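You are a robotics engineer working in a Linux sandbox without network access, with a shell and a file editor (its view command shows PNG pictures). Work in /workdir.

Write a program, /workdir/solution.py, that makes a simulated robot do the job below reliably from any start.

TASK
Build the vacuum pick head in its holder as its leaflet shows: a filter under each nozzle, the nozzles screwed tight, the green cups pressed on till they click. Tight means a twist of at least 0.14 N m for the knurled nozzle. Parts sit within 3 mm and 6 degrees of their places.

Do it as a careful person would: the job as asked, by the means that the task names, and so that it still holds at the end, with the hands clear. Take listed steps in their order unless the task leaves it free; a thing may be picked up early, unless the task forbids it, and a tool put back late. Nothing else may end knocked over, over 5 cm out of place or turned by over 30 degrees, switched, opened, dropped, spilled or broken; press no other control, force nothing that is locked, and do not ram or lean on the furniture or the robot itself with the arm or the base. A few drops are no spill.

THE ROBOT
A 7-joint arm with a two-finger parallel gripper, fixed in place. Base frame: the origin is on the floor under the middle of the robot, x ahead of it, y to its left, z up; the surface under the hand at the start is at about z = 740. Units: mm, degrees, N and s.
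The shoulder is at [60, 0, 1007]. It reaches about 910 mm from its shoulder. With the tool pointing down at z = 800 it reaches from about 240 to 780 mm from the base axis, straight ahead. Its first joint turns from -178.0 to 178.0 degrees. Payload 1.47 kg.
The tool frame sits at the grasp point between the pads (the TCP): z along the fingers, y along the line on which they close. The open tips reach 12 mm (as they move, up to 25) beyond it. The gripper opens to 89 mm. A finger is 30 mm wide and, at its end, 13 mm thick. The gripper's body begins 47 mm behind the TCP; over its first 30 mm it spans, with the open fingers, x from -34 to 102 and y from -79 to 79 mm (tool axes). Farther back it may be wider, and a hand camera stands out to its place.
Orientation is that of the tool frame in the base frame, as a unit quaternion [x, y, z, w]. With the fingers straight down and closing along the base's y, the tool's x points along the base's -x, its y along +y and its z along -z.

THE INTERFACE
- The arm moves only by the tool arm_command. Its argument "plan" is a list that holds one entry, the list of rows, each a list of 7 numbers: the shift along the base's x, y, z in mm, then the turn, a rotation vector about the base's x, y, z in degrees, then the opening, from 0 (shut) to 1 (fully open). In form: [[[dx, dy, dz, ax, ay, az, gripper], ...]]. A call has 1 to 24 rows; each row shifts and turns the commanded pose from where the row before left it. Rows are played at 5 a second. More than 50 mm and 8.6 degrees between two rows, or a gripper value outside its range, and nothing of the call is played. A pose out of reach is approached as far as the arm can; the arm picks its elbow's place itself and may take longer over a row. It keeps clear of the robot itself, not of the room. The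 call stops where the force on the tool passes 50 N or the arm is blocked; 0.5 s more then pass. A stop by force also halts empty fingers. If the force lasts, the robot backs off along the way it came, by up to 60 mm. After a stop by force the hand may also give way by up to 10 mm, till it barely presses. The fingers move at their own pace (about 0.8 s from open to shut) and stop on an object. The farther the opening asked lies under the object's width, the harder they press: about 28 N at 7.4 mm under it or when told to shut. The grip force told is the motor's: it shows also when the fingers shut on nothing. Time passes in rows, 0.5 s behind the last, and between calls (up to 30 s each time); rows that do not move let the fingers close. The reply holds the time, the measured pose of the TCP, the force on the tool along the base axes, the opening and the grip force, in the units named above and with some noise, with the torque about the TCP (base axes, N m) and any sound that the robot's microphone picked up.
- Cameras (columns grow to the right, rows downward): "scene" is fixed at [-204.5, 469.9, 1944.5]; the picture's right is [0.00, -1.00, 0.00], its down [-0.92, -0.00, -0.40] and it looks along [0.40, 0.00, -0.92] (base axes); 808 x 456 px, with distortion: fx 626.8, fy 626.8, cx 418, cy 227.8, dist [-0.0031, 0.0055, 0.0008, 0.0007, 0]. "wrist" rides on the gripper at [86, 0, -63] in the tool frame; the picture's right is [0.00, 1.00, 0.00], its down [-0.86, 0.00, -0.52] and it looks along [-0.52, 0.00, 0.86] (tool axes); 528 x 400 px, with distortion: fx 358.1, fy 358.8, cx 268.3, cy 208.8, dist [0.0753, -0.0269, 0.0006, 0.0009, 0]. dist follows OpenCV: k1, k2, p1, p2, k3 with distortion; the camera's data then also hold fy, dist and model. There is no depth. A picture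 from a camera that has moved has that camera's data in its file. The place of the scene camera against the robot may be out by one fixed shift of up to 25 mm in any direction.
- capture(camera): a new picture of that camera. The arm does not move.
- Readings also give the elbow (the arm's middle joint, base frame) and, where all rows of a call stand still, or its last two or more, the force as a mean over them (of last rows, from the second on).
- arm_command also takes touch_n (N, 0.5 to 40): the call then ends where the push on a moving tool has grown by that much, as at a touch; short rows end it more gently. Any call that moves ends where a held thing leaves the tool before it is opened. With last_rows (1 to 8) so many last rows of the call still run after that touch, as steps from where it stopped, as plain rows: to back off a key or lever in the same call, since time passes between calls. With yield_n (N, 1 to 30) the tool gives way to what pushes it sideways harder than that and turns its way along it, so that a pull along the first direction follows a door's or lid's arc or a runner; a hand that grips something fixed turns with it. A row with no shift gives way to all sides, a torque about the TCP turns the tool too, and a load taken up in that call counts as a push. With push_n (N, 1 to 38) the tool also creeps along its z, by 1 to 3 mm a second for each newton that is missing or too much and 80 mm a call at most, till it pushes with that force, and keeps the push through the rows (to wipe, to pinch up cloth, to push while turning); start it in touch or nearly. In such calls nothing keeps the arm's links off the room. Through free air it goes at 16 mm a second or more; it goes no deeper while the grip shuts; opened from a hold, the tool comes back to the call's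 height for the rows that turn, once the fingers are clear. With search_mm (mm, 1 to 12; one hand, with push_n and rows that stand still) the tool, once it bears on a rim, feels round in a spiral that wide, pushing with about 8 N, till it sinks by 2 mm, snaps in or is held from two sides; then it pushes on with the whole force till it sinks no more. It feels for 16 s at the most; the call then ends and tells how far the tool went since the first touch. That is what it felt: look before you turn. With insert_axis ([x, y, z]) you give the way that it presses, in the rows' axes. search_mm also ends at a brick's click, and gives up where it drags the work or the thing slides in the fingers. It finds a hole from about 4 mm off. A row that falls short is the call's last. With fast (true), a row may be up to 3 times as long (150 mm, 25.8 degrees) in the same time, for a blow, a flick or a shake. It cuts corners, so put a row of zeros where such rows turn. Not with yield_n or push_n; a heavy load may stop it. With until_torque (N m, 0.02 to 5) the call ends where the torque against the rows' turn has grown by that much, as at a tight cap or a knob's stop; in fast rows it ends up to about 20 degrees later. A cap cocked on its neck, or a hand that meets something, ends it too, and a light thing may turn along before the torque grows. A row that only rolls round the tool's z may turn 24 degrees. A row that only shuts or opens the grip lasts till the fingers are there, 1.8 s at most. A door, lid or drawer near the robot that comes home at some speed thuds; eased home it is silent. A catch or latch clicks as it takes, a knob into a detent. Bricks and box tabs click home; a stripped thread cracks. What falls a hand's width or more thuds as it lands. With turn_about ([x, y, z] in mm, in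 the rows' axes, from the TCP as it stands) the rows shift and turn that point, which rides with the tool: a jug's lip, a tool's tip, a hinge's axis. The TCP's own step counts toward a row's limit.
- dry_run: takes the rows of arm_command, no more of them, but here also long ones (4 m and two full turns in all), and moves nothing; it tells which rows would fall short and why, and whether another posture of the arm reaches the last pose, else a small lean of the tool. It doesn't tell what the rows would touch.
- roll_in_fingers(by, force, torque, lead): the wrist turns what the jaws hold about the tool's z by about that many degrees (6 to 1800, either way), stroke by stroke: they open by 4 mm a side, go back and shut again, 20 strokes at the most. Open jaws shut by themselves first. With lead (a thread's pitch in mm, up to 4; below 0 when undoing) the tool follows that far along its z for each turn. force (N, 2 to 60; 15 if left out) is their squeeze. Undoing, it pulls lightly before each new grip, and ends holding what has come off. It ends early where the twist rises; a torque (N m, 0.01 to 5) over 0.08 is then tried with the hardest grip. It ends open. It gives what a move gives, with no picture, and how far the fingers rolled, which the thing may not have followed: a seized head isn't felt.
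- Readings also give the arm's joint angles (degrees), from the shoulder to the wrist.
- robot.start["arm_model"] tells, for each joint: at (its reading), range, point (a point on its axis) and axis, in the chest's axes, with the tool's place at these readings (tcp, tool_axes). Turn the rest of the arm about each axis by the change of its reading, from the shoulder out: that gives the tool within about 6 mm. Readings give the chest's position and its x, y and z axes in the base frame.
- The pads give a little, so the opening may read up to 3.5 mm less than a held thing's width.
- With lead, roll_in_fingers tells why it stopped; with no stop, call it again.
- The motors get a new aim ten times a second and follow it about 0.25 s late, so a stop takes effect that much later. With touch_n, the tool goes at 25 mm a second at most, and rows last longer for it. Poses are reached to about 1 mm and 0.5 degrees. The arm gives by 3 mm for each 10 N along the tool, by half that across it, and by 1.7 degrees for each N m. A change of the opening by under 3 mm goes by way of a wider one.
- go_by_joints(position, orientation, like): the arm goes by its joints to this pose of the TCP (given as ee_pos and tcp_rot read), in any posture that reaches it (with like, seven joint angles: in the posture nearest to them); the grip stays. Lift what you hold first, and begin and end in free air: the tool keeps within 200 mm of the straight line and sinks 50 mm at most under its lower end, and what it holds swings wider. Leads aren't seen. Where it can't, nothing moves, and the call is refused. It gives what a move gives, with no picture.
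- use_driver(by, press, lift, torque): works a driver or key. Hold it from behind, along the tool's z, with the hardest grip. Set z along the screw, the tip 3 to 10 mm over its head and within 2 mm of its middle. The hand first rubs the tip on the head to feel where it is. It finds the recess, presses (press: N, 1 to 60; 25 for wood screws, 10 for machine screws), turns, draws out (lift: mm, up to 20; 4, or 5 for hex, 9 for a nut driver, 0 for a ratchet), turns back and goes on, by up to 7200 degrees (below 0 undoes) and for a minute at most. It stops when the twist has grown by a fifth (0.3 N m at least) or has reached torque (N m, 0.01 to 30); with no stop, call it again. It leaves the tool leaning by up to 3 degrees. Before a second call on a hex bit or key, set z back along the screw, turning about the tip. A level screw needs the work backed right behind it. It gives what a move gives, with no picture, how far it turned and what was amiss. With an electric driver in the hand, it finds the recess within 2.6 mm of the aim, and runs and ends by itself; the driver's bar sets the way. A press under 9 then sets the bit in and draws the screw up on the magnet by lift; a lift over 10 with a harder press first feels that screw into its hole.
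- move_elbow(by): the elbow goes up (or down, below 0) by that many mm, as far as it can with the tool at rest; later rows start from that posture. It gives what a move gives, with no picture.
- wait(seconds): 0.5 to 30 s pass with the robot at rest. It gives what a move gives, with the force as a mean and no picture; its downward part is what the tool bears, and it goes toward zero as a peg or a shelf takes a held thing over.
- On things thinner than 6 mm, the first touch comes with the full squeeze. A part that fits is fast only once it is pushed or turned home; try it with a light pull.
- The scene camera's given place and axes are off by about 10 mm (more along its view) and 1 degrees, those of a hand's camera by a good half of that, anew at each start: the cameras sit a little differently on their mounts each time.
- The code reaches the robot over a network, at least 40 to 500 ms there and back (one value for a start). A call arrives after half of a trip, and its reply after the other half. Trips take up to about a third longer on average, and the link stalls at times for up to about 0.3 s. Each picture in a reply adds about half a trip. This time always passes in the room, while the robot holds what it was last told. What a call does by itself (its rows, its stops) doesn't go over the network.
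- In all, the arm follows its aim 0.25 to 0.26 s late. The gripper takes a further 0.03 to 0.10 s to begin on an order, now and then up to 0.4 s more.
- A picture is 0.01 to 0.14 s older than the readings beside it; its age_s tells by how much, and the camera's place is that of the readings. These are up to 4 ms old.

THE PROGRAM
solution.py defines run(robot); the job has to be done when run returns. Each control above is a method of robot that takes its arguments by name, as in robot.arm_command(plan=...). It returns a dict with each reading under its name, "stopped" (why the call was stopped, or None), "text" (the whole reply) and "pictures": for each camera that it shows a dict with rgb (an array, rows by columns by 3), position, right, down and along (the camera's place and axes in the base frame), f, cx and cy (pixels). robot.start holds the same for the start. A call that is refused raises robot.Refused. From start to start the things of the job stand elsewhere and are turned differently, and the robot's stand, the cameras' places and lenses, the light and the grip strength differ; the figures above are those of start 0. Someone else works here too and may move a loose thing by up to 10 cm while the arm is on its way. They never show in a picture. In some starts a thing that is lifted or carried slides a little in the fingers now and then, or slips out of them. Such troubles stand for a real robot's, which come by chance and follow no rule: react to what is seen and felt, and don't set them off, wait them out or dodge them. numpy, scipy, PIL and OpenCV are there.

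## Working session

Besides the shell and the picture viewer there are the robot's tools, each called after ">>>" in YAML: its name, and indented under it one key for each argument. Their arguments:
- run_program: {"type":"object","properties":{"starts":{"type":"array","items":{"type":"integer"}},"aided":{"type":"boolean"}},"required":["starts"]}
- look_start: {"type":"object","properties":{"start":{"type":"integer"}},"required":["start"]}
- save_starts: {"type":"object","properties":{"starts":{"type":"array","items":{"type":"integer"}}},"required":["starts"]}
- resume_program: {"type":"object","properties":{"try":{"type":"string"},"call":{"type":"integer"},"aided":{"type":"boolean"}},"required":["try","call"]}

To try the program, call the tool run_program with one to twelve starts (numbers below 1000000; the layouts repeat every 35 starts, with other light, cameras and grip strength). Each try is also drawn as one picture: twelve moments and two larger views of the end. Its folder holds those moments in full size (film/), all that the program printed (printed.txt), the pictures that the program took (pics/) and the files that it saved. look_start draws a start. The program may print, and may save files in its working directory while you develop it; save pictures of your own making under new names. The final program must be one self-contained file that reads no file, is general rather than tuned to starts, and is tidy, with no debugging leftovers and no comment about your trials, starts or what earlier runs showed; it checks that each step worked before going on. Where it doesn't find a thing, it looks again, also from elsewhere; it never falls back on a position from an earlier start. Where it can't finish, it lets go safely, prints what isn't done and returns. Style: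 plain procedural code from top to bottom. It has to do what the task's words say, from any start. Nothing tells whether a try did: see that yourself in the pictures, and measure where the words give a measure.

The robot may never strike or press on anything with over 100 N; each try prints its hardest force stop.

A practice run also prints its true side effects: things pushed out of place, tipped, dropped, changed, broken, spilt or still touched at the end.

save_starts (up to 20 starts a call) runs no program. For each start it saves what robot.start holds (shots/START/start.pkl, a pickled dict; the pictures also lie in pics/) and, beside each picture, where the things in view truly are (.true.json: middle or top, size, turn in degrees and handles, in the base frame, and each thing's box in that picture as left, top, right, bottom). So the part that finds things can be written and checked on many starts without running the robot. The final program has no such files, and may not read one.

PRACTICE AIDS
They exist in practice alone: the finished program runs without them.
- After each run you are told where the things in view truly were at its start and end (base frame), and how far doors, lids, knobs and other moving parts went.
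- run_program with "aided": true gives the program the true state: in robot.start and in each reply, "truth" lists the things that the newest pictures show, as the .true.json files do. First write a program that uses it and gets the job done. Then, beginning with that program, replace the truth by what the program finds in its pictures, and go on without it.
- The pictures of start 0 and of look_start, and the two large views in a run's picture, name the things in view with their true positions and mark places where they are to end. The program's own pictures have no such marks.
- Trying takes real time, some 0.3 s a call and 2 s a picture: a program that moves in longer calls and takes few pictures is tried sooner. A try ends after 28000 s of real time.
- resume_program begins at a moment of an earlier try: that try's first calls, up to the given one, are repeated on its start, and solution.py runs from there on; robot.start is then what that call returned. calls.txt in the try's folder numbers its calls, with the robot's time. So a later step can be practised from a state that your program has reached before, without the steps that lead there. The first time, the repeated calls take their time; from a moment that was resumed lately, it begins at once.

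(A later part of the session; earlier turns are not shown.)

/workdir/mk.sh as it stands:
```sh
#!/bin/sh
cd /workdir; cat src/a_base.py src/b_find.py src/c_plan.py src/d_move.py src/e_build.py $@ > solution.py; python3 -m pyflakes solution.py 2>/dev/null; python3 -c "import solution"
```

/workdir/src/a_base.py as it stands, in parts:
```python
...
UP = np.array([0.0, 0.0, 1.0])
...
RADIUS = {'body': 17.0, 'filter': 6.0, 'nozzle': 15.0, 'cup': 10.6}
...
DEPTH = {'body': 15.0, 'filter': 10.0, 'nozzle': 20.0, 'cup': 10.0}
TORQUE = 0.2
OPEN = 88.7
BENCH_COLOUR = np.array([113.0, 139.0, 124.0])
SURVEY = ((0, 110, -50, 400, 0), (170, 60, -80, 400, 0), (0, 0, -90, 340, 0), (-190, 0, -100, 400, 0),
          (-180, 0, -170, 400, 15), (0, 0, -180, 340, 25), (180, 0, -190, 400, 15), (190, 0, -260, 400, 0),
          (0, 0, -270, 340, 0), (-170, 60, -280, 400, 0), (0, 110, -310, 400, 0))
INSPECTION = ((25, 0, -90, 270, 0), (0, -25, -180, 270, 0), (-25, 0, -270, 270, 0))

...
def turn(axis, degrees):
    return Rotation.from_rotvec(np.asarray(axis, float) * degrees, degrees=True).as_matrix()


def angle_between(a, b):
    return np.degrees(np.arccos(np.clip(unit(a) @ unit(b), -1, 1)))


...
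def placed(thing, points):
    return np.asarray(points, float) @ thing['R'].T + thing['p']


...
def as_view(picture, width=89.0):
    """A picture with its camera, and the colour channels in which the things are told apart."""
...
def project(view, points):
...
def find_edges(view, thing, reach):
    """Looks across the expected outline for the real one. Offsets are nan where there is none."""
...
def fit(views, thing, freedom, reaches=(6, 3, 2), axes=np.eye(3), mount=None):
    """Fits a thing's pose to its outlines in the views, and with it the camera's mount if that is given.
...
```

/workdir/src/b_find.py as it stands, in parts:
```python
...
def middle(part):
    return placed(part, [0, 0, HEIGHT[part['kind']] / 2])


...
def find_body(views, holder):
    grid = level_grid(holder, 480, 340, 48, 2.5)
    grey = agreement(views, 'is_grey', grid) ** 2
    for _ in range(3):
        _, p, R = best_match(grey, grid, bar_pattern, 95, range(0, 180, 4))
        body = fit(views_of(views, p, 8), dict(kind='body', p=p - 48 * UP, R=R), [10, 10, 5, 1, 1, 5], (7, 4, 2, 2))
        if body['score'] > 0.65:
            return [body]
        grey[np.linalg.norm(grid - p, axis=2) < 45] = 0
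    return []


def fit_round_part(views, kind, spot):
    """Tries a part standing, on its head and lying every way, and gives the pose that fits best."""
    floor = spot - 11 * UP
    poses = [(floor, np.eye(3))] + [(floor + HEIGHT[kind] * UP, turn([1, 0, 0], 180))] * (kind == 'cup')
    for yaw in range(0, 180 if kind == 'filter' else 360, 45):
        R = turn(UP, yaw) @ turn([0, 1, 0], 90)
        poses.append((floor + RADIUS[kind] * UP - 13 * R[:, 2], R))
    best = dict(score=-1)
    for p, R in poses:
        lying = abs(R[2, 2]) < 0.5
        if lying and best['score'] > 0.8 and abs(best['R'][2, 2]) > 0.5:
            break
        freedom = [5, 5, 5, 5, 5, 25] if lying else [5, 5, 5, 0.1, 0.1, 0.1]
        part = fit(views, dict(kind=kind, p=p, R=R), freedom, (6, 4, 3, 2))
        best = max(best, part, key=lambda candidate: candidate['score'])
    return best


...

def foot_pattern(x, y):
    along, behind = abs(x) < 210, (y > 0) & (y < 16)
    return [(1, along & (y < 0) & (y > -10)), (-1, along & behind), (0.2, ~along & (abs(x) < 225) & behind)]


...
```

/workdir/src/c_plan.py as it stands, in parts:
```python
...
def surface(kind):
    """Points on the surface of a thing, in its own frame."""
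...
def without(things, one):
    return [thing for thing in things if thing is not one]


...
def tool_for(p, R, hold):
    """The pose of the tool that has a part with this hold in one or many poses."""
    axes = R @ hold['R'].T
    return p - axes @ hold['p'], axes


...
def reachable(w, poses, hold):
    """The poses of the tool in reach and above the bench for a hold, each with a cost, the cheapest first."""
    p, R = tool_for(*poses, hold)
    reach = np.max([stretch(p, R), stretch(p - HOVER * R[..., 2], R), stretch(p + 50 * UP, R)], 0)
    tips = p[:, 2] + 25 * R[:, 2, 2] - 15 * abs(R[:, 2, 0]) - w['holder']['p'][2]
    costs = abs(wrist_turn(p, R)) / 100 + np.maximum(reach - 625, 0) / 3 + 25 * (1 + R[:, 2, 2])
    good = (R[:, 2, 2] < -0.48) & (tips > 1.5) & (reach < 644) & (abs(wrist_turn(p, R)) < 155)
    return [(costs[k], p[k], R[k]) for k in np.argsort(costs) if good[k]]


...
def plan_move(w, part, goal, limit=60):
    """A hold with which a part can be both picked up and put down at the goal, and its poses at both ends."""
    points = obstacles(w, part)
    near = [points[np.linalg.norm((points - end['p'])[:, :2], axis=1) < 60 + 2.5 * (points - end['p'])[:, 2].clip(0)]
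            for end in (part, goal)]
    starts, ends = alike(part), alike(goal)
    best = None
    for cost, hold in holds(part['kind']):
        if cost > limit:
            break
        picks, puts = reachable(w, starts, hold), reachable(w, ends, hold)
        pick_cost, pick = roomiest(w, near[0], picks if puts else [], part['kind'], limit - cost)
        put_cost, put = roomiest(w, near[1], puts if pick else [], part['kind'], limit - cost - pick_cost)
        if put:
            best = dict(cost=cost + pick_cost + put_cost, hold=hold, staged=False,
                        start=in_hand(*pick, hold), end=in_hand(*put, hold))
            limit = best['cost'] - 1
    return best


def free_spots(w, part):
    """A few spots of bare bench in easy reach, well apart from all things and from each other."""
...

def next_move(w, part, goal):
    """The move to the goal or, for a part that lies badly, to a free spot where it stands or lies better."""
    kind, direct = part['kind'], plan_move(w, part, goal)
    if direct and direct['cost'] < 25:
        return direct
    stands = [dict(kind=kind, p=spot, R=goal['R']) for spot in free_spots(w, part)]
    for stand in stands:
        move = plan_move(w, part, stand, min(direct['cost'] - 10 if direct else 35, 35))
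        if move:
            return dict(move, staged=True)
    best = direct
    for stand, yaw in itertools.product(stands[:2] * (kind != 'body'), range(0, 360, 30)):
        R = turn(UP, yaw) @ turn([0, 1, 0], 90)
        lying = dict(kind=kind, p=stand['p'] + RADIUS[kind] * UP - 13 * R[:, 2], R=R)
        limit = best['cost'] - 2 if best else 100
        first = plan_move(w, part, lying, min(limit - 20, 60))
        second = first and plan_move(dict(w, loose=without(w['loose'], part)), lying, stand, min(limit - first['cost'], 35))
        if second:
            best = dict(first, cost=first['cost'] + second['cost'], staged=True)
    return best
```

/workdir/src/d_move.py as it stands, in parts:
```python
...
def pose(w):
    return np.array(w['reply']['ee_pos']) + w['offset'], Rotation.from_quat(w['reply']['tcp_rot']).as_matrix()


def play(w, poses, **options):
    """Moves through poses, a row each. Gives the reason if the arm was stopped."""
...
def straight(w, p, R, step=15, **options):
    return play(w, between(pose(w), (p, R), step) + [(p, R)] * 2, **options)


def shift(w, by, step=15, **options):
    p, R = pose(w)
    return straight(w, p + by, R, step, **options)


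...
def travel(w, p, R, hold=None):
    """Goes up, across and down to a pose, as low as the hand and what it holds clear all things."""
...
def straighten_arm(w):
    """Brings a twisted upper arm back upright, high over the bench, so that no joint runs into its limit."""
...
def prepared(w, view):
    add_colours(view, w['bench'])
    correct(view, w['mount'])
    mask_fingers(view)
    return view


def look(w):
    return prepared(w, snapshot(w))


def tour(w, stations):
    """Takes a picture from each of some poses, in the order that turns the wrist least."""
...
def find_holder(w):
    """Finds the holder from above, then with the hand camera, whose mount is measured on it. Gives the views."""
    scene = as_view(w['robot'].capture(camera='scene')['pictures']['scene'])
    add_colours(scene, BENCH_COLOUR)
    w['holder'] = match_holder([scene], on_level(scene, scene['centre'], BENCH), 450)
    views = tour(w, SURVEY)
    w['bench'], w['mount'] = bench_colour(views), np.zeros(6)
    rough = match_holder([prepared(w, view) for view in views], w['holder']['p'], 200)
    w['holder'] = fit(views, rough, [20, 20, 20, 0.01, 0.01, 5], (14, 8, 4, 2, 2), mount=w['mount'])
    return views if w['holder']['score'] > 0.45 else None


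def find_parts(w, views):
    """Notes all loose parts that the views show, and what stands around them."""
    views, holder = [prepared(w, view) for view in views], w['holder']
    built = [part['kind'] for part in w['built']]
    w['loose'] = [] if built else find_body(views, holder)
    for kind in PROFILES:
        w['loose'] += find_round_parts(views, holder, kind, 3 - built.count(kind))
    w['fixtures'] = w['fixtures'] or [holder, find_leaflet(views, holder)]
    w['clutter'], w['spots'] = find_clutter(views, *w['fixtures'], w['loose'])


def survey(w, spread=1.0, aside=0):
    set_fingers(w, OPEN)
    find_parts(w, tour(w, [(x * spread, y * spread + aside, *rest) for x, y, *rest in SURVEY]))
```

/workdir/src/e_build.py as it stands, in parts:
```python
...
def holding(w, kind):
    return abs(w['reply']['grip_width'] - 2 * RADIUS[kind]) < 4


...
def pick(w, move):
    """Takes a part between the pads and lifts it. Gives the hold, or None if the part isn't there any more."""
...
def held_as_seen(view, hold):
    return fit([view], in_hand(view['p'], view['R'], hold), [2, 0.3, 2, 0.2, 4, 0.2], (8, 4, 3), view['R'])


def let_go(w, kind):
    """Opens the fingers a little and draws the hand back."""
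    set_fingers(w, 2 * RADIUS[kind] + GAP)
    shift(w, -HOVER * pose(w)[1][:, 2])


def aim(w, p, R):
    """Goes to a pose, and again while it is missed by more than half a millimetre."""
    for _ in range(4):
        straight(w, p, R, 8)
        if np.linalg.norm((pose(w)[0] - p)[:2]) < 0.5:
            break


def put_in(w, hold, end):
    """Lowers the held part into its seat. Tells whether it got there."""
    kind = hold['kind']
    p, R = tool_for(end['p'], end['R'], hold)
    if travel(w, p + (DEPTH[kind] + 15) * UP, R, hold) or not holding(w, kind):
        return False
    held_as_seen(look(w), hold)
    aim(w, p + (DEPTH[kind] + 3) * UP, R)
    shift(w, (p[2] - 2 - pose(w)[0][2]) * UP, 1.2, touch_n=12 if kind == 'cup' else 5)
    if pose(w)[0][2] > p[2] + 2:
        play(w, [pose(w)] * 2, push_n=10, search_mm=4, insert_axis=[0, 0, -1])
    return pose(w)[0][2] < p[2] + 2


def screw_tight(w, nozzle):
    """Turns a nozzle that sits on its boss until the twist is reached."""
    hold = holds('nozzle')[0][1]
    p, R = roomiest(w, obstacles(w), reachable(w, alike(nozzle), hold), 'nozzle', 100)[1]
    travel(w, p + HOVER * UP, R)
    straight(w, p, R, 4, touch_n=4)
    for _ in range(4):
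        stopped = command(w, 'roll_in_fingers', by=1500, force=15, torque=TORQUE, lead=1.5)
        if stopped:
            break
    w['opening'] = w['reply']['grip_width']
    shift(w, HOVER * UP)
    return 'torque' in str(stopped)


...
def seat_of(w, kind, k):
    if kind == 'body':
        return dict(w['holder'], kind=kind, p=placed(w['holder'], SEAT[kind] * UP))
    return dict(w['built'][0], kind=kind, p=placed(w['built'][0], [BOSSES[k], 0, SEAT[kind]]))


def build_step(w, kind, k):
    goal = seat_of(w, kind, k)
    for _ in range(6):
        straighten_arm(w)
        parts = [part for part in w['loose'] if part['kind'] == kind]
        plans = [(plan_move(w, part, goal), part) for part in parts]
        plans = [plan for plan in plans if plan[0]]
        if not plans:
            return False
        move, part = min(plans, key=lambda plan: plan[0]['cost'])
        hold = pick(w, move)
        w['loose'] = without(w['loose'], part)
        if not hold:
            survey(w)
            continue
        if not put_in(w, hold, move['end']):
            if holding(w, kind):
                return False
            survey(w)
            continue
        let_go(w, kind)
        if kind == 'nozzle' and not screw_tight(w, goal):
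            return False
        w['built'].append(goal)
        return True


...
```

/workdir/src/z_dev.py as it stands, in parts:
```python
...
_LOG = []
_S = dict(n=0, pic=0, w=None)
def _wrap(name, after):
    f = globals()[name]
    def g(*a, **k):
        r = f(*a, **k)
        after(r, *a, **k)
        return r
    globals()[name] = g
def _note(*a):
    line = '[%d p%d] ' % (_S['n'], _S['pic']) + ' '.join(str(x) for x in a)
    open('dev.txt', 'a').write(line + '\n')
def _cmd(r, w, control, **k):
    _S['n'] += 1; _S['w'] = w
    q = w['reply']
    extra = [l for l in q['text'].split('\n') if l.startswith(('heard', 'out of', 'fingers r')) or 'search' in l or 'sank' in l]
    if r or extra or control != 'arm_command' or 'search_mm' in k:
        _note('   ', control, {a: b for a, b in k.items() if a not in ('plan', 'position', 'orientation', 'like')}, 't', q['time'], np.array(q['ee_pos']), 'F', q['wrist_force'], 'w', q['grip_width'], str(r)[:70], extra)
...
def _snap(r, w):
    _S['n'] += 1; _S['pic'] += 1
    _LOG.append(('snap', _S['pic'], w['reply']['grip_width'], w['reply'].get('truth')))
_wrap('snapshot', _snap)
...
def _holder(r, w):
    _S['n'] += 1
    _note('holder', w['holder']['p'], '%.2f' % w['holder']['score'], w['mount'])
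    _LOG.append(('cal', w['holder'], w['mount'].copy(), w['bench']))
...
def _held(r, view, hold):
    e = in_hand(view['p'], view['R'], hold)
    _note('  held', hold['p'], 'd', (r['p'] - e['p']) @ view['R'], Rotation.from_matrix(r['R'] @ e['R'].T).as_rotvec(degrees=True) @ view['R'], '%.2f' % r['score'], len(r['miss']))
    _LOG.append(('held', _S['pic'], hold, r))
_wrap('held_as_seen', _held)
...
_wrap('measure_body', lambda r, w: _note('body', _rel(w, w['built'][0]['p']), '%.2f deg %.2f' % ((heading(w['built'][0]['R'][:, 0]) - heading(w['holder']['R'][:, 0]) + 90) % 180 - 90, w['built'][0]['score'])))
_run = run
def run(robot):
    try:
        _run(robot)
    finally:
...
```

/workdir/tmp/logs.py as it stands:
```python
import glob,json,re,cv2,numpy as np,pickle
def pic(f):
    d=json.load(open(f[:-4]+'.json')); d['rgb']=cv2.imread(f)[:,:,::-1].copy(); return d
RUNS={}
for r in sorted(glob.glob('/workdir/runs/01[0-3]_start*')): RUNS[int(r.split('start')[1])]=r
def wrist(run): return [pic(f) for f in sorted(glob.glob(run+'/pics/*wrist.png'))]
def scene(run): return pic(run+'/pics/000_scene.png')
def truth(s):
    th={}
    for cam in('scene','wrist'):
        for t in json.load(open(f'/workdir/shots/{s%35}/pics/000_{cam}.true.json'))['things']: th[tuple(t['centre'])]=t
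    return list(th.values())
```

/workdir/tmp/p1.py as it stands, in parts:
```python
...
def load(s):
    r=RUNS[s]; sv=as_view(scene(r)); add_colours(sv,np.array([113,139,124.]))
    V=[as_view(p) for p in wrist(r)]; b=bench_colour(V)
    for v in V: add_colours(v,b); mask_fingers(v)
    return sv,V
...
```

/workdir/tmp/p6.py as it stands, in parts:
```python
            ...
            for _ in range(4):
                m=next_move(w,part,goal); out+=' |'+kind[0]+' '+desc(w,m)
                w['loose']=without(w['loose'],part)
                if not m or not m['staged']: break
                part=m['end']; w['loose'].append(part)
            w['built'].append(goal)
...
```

```bash
cd /workdir; cat > tmp/dv.py <<'E'
import sys,pickle,glob; sys.path.insert(0,'/workdir/tmp')
from logs import pic
for f in 'a_base b_find c_plan d_move e_build'.split(): exec(open(f'/workdir/src/{f}.py').read())
np.set_printoptions(suppress=True,precision=2,linewidth=200)
def loadrun(run):
    run='/workdir/runs/'+run; L=pickle.load(open(run+'/dev.pkl','rb')); files=sorted(glob.glob(run+'/pics/*wrist.png'))
    cal=[e for e in L if e[0]=='cal'][-1]; w=dict(holder=cal[1],mount=cal[2],bench=cal[3])
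    widths={e[1]:e[2] for e in L if e[0]=='snap'}
    off=len(files)-len(widths)
    def view(k): return prepared(w,as_view(pic(files[k-1+off]),widths[k]))
    return w,L,view
def draw(v,things,sc=1,box=None,chan=None):
    im=v['rgb'][:,:,::-1].copy() if chan is None else cv2.cvtColor(np.clip(v[chan]*(255 if chan[:2]=='is' else 2),0,255).astype(np.uint8),cv2.COLOR_GRAY2BGR)
    im=(255*(im/255.)**0.75).astype(np.uint8)
    o=np.zeros(2)
    if box is not None:
        c=project(v,box[0]); r=box[1]; o=np.round(c)-r
        im=cv2.getRectSubPix(im,(2*r+1,2*r+1),tuple(map(float,np.round(c))))
    im=cv2.resize(im,None,fx=sc,fy=sc,interpolation=cv2.INTER_CUBIC)
    for t in things:
        _,px,n,off,_=find_edges(v,t,2)
        for q,e in zip(px,off): cv2.circle(im,tuple(np.round((q-o+.5)*sc-.5).astype(int)),1,(0,0,255) if not abs(e)<1 else (255,255,255),-1)
    return im
def sheet(ims,cols,out='/workdir/tmp/a.png'):
    h=max(i.shape[0] for i in ims);w=max(i.shape[1] for i in ims)
    ims=[np.pad(i,((0,h-i.shape[0]),(0,w-i.shape[1]),(0,0))) for i in ims]
    while len(ims)%cols: ims.append(ims[0]*0)
    cv2.imwrite(out,np.vstack([np.hstack(ims[k:k+cols]) for k in range(0,len(ims),cols)]))
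E
cd tmp; ls ../runs/014_start14/pics | head -5; python3 - <<'E'
from dv import *
ims=[]
w,L,view=loadrun('014_start14')
for e in L:
    if e[0] in('seen','held'):
        v=view(e[1]); ims.append(draw(v,[e[3]]))
        print(e[0],e[3]['R'][:,2])
sheet(ims,2)
ims=[]
w,L,view=loadrun('014_start2')
for e in L:
    if e[0] in('seen','held') and e[1] in (24,25,26,39,40,41,62,63,64):
        v=view(e[1]); ims.append(draw(v,[e[3]],2.5,(middle(e[3]),70)))
sheet(ims,3,'b.png')
E
```

```text
000_scene.json
000_scene.png
000_wrist.json
000_wrist.png
001_scene.json
seen [-0.01 -0.    1.  ]
seen [-0.01 -0.    1.  ]
held [-0.01 -0.02  1.  ]
held [-0.01 -0.01  1.  ]
```

View /workdir/tmp/a.png

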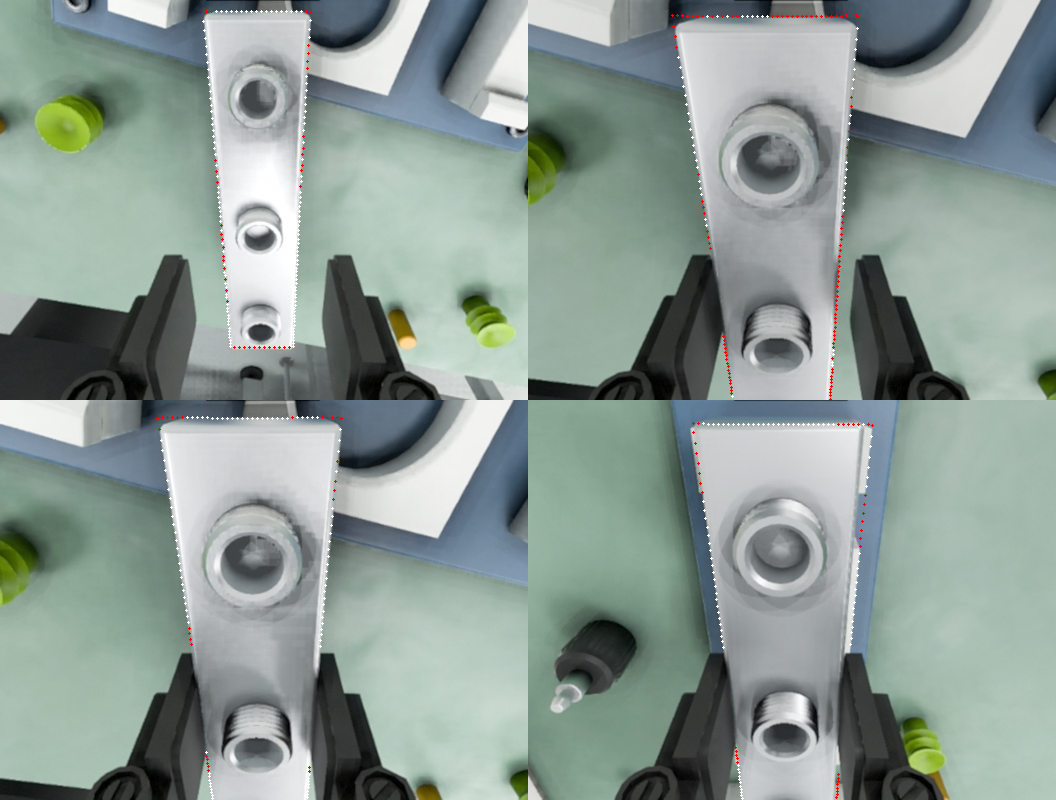

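View /workdir/tmp/b.png

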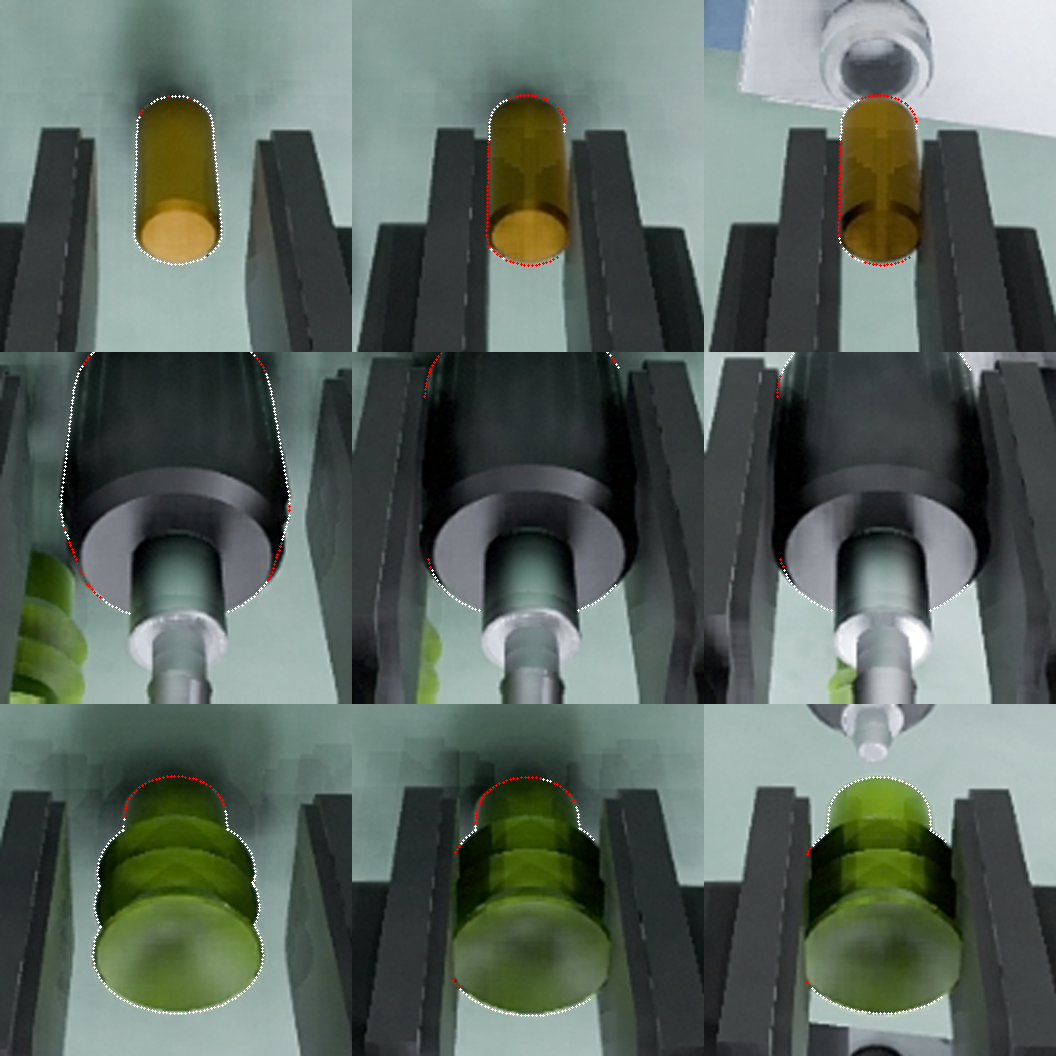

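```bash
cd /workdir; python3 - <<'E'
def sub(f,a,b):
    s=open(f).read(); assert s.count(a)==1,(f,a,s.count(a)); open(f,'w').write(s.replace(a,b))
A,B,C,D,E,Z=['/workdir/src/%s.py'%n for n in('a_base','b_find','c_plan','d_move','e_build','z_dev')]
sub(A,"TORQUE = 0.2\n","TORQUE = 0.25\n")
sub(A,"INSPECTION = ","CLOSE_UP = ((45, 0, -90, 185, 0), (0, 0, -180, 185, 0), (-45, 0, -270, 185, 0))\nINSPECTION = ")
sub(B,"[10, 10, 5, 1, 1, 5], (7, 4, 2, 2))","[10, 10, 5, 0.02, 0.02, 5], (7, 4, 2, 2))")
sub(B,"freedom = [5, 5, 5, 5, 5, 25] if lying else [5, 5, 5, 0.1, 0.1, 0.1]","freedom = [5, 5, 5, 5, 5, 25] if lying else [5, 5, 5, 0.02, 0.02, 0.02]")
sub(B,"def foot_pattern",'''def settled(part, holder):
    """The part set exactly on the bench or on the holder's plate, if it was found about there."""
    height = placed(part, surface(part['kind']))[:, 2].min() - holder['p'][2]
    gap = min(height, height - 10, key=abs)
    return dict(part, p=part['p'] - gap * UP) if abs(gap) < 3 else part


def foot_pattern''')
sub(C,'''    p, R = tool_for(*poses, hold)
    reach''','''    if (poses[1][:, 2] @ hold['R'][2]).min() > -0.48:
        return []
    p, R = tool_for(*poses, hold)
    reach''')
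s=open(C).read(); s=s[:s.index('def next_move')]+'''def lay_down(w, part, goal, limit):
    """A move that lays a part on a free spot so that it can be taken from there to the goal."""
    kind, best = part['kind'], None
    others = dict(w, loose=without(w['loose'], part))
    for spot, yaw in itertools.product(free_spots(w, part)[:2], range(0, 360, 30)):
        R = turn(UP, yaw) @ turn([0, 1, 0], 90)
        lying = dict(kind=kind, p=spot + RADIUS[kind] * UP - 13 * R[:, 2], R=R)
        second = plan_move(others, lying, goal, min(limit, 45))
        first = second and plan_move(w, part, dict(lying, p=lying['p'] + 9 * abs(part['R'][2, 2]) * UP), limit - second['cost'])
        if first:
            best = dict(first, cost=first['cost'] + second['cost'], staged=True)
            limit = best['cost'] - 2
    return best


def next_move(w, parts, goal):
    """The cheapest move of any of these parts to the goal or, if all lie badly, to a better place on the way."""
    best = None
    for part in sorted(parts, key=lambda part: -part['R'][2, 2]):
        best = plan_move(w, part, goal, best['cost'] - 1 if best else 60) or best
    if best and best['cost'] < 40 or goal['kind'] == 'body':
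        return best
    for part in parts:
        best = lay_down(w, part, goal, best['cost'] if best else 100) or best
    return best
'''
s=s.replace("hold=hold, staged=False,","hold=hold, part=part, staged=False,")
open(C,'w').write(s)
sub(D,"""    return views if w['holder']['score'] > 0.45 else None
""","""    if w['holder']['score'] < 0.45:
        return None
    views += [prepared(w, view) for view in tour(w, CLOSE_UP)]
    w['holder'] = fit(views, w['holder'], [5, 5, 5, 0.01, 0.01, 2], (6, 3, 2, 2), mount=w['mount'])
    return views[:len(SURVEY)]
""")
sub(D,"""    w['fixtures'] = w['fixtures'] or""","""    w['loose'] = [settled(part, holder) for part in w['loose']]
    w['fixtures'] = w['fixtures'] or""")
s=open(E).read()
s=s[:s.index('def put_in')]+'''def put_down(w, hold, end):
    """Sets the held part down on the bench."""
    p, R = tool_for(end['p'], end['R'], hold)
    if travel(w, p + 20 * UP, R, hold) and not holding(w, hold['kind']):
        return
    straight(w, p, R, 1.5, touch_n=3)
    let_go(w, hold['kind'])
    rest = w['holder']['p'][2] - placed(end, surface(end['kind']))[:, 2].min()
    w['loose'].append(dict(end, p=end['p'] + rest * UP))


def put_in(w, hold, end):
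    """Lowers the held part into its seat. Tells whether it got there."""
    kind = hold['kind']
    p, R = tool_for(end['p'], end['R'], hold)
    if travel(w, p + (DEPTH[kind] + 20) * UP, R, hold) or not holding(w, kind):
        return False
    held_as_seen(look(w), hold)
    aim(w, p + (DEPTH[kind] + 8) * UP, R)
    shift(w, (p[2] - 2 - pose(w)[0][2]) * UP, 1.2, touch_n=12 if kind == 'cup' else 5)
    if pose(w)[0][2] > p[2] + 2:
        play(w, [pose(w)] * 2, push_n=10, search_mm=4, insert_axis=[0, 0, -1])
    return pose(w)[0][2] < p[2] + 6 and holding(w, kind)


'''+s[s.index('def screw_tight'):s.index('def build_step')]+'''def sits_right(w, goal):
    """Whether a new picture shows a round part at its seat."""
    seen = fit([look(w)], goal, [0.5, 0.5, 3, 0.02, 0.02, 0.02], (6, 3, 2))
    return seen['score'] > 0.4 and abs(seen['p'] - goal['p']).max() < 2.5


def build_step(w, kind, k):
    goal = seat_of(w, kind, k)
    for attempt in range(7):
        straighten_arm(w)
        move = next_move(w, [part for part in w['loose'] if part['kind'] == kind], goal)
        hold = move and pick(w, move)
        if not hold:
            if not move and attempt > 1:
                return False
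            survey(w)
            continue
        w['loose'] = without(w['loose'], move['part'])
        if move['staged']:
            put_down(w, hold, move['end'])
        elif put_in(w, hold, move['end']):
            let_go(w, kind)
            if kind == 'nozzle':
                if not screw_tight(w, goal):
                    return False
                goal['p'] = goal['p'] - 4.3 * UP
            if kind != 'body':
                sits_right(w, goal)
            w['built'].append(goal)
            return True
        elif holding(w, kind):
            shift(w, 30 * UP)
            put_down(w, hold, dict(move['end'], p=free_spots(w, goal)[0]))
        else:
            survey(w)


'''+s[s.index('def run'):]
open(E,'w').write(s)
s=open(Z).read()
s=s.replace("""    _S['n'] += 1; _S['pic'] += 1
    _LOG.append(('snap', _S['pic'], w['reply']['grip_width'], w['reply'].get('truth')))""","""    _S['pic'] += 1
    _LOG.append(('snap', _S['pic'], w['reply']['grip_width'], _S['truth'], w['reply']['ee_pos'], w['reply']['tcp_rot']))""")
s=s.replace("""    _S['n'] += 1
    _note('holder'""","""    _note('holder'""")
s=s.replace("""    _LOG.append(('held'""","""    T = [t for t in _S['truth'] or [] if hold['kind'] in t['name']]
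    if T:
        t = min(T, key=lambda t: np.linalg.norm(t['centre'] - middle(e)))
        _note('     true', (t['centre'] - middle(e)) @ view['R'], {k: v for k, v in t.items() if k not in ('name', 'centre', 'box')})
    _LOG.append(('held'""")
s=s.replace("""_run = run
def run(robot):
    try:
        _run(robot)""","""_wrap('fit', lambda r, *a, **k: _S.update(fit=r))
_wrap('sits_right', lambda r, w, goal: (_note(' sits', r, _S['fit']['p'] - goal['p'], '%.2f' % _S['fit']['score']), _LOG.append(('sits', _S['pic'], goal, _S['fit']))))
def _next(r, w, parts, goal):
    if not r: return _note('plan', goal['kind'], 'NONE', len(parts))
    h = r['hold']
    _note('plan', goal['kind'], 'c%.0f t%.0f' % (r['cost'], np.degrees(np.arctan2(h['R'][0, 2], -h['R'][2, 2]))), h['p'], ['%.0f' % angle_between(tool_for(r[e]['p'], r[e]['R'], h)[1][:, 2], -UP) for e in ('start', 'end')], 'STAGE' * r['staged'])
_wrap('next_move', _next)
_wrap('travel', lambda r, w, p, R, hold=None: r and _note('   travel', r[:60], p, pose(w)[0], np.array(w['reply']['joint angles'])))
class _Robot:
    def __init__(s, robot): s.r = robot
    def __getattr__(s, n): return getattr(s.r, n)
    def capture(s, **k):
        r = s.r.capture(**k); _S['n'] += 1; _S['truth'] = r.get('truth'); return r
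_run = run
def run(robot):
    try:
        _run(_Robot(robot))""")
open(Z,'w').write(s)
sub('/workdir/tmp/p6.py',"m=next_move(w,part,goal)","m=next_move(w,[part],goal)")
sub('/workdir/tmp/p6.py',"part=m['end']; w['loose'].append(part)","part=m['end']; part=dict(part,p=part['p']*[1,1,0]+UP*(h['p'][2]+RADIUS[kind])); w['loose'].append(part)")
E
./mk.sh src/z_dev.py; cd tmp; export OMP_NUM_THREADS=1 OPENBLAS_NUM_THREADS=1; (python3 p6.py 10 24 27  > o1.txt & python3 p6.py 31 32 > o2.txt; wait); cat o1.txt o2.txt
```

```text
10 |b c3 |f c7 |f c6 |f c6 |n c3 |n c4 |n c3 |c c5 |c c3 |c c71 t-120 x4 z-11 l60/30 STAGE |c c31 t-40 x3 z12 l50/40 56.4s
24 |b c7 t10 x-7 z27 l10/10 |f c6 |f c6 |f c7 |n c4 |n c4 |n c4 |c c3 |c c3 |c c69 t-120 x4 z-11 l60/30 STAGE |c c31 t-40 x3 z12 l50/40 61.4s
27 |b c2 |f c6 |f c6 |f c6 |n c3 |n c3 |n c4 |c c3 |c c3 |c c42 t-90 x18 z-2 l2/0 STAGE |c c32 t-40 x3 z12 l50/40 43.5s
31 |b c1 |f c6 |f c6 |f c6 |n c3 |n c3 |n c7 t10 x-2 z8 l10/10 |c c10 t20 x-6 z9 l20/20 |c c5 t10 x-3 z10 l10/10 |c c74 t-120 x4 z-11 l60/30 STAGE |c c33 t60 x-10 z7 l30/60 49.0s
32 |b c2 |f c6 |f c6 |f c7 |n c3 |n c4 |n c3 |c c3 |c c3 |c c70 t-120 x4 z-11 l60/30 STAGE |c c32 t-40 x3 z12 l50/40 45.0s
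```

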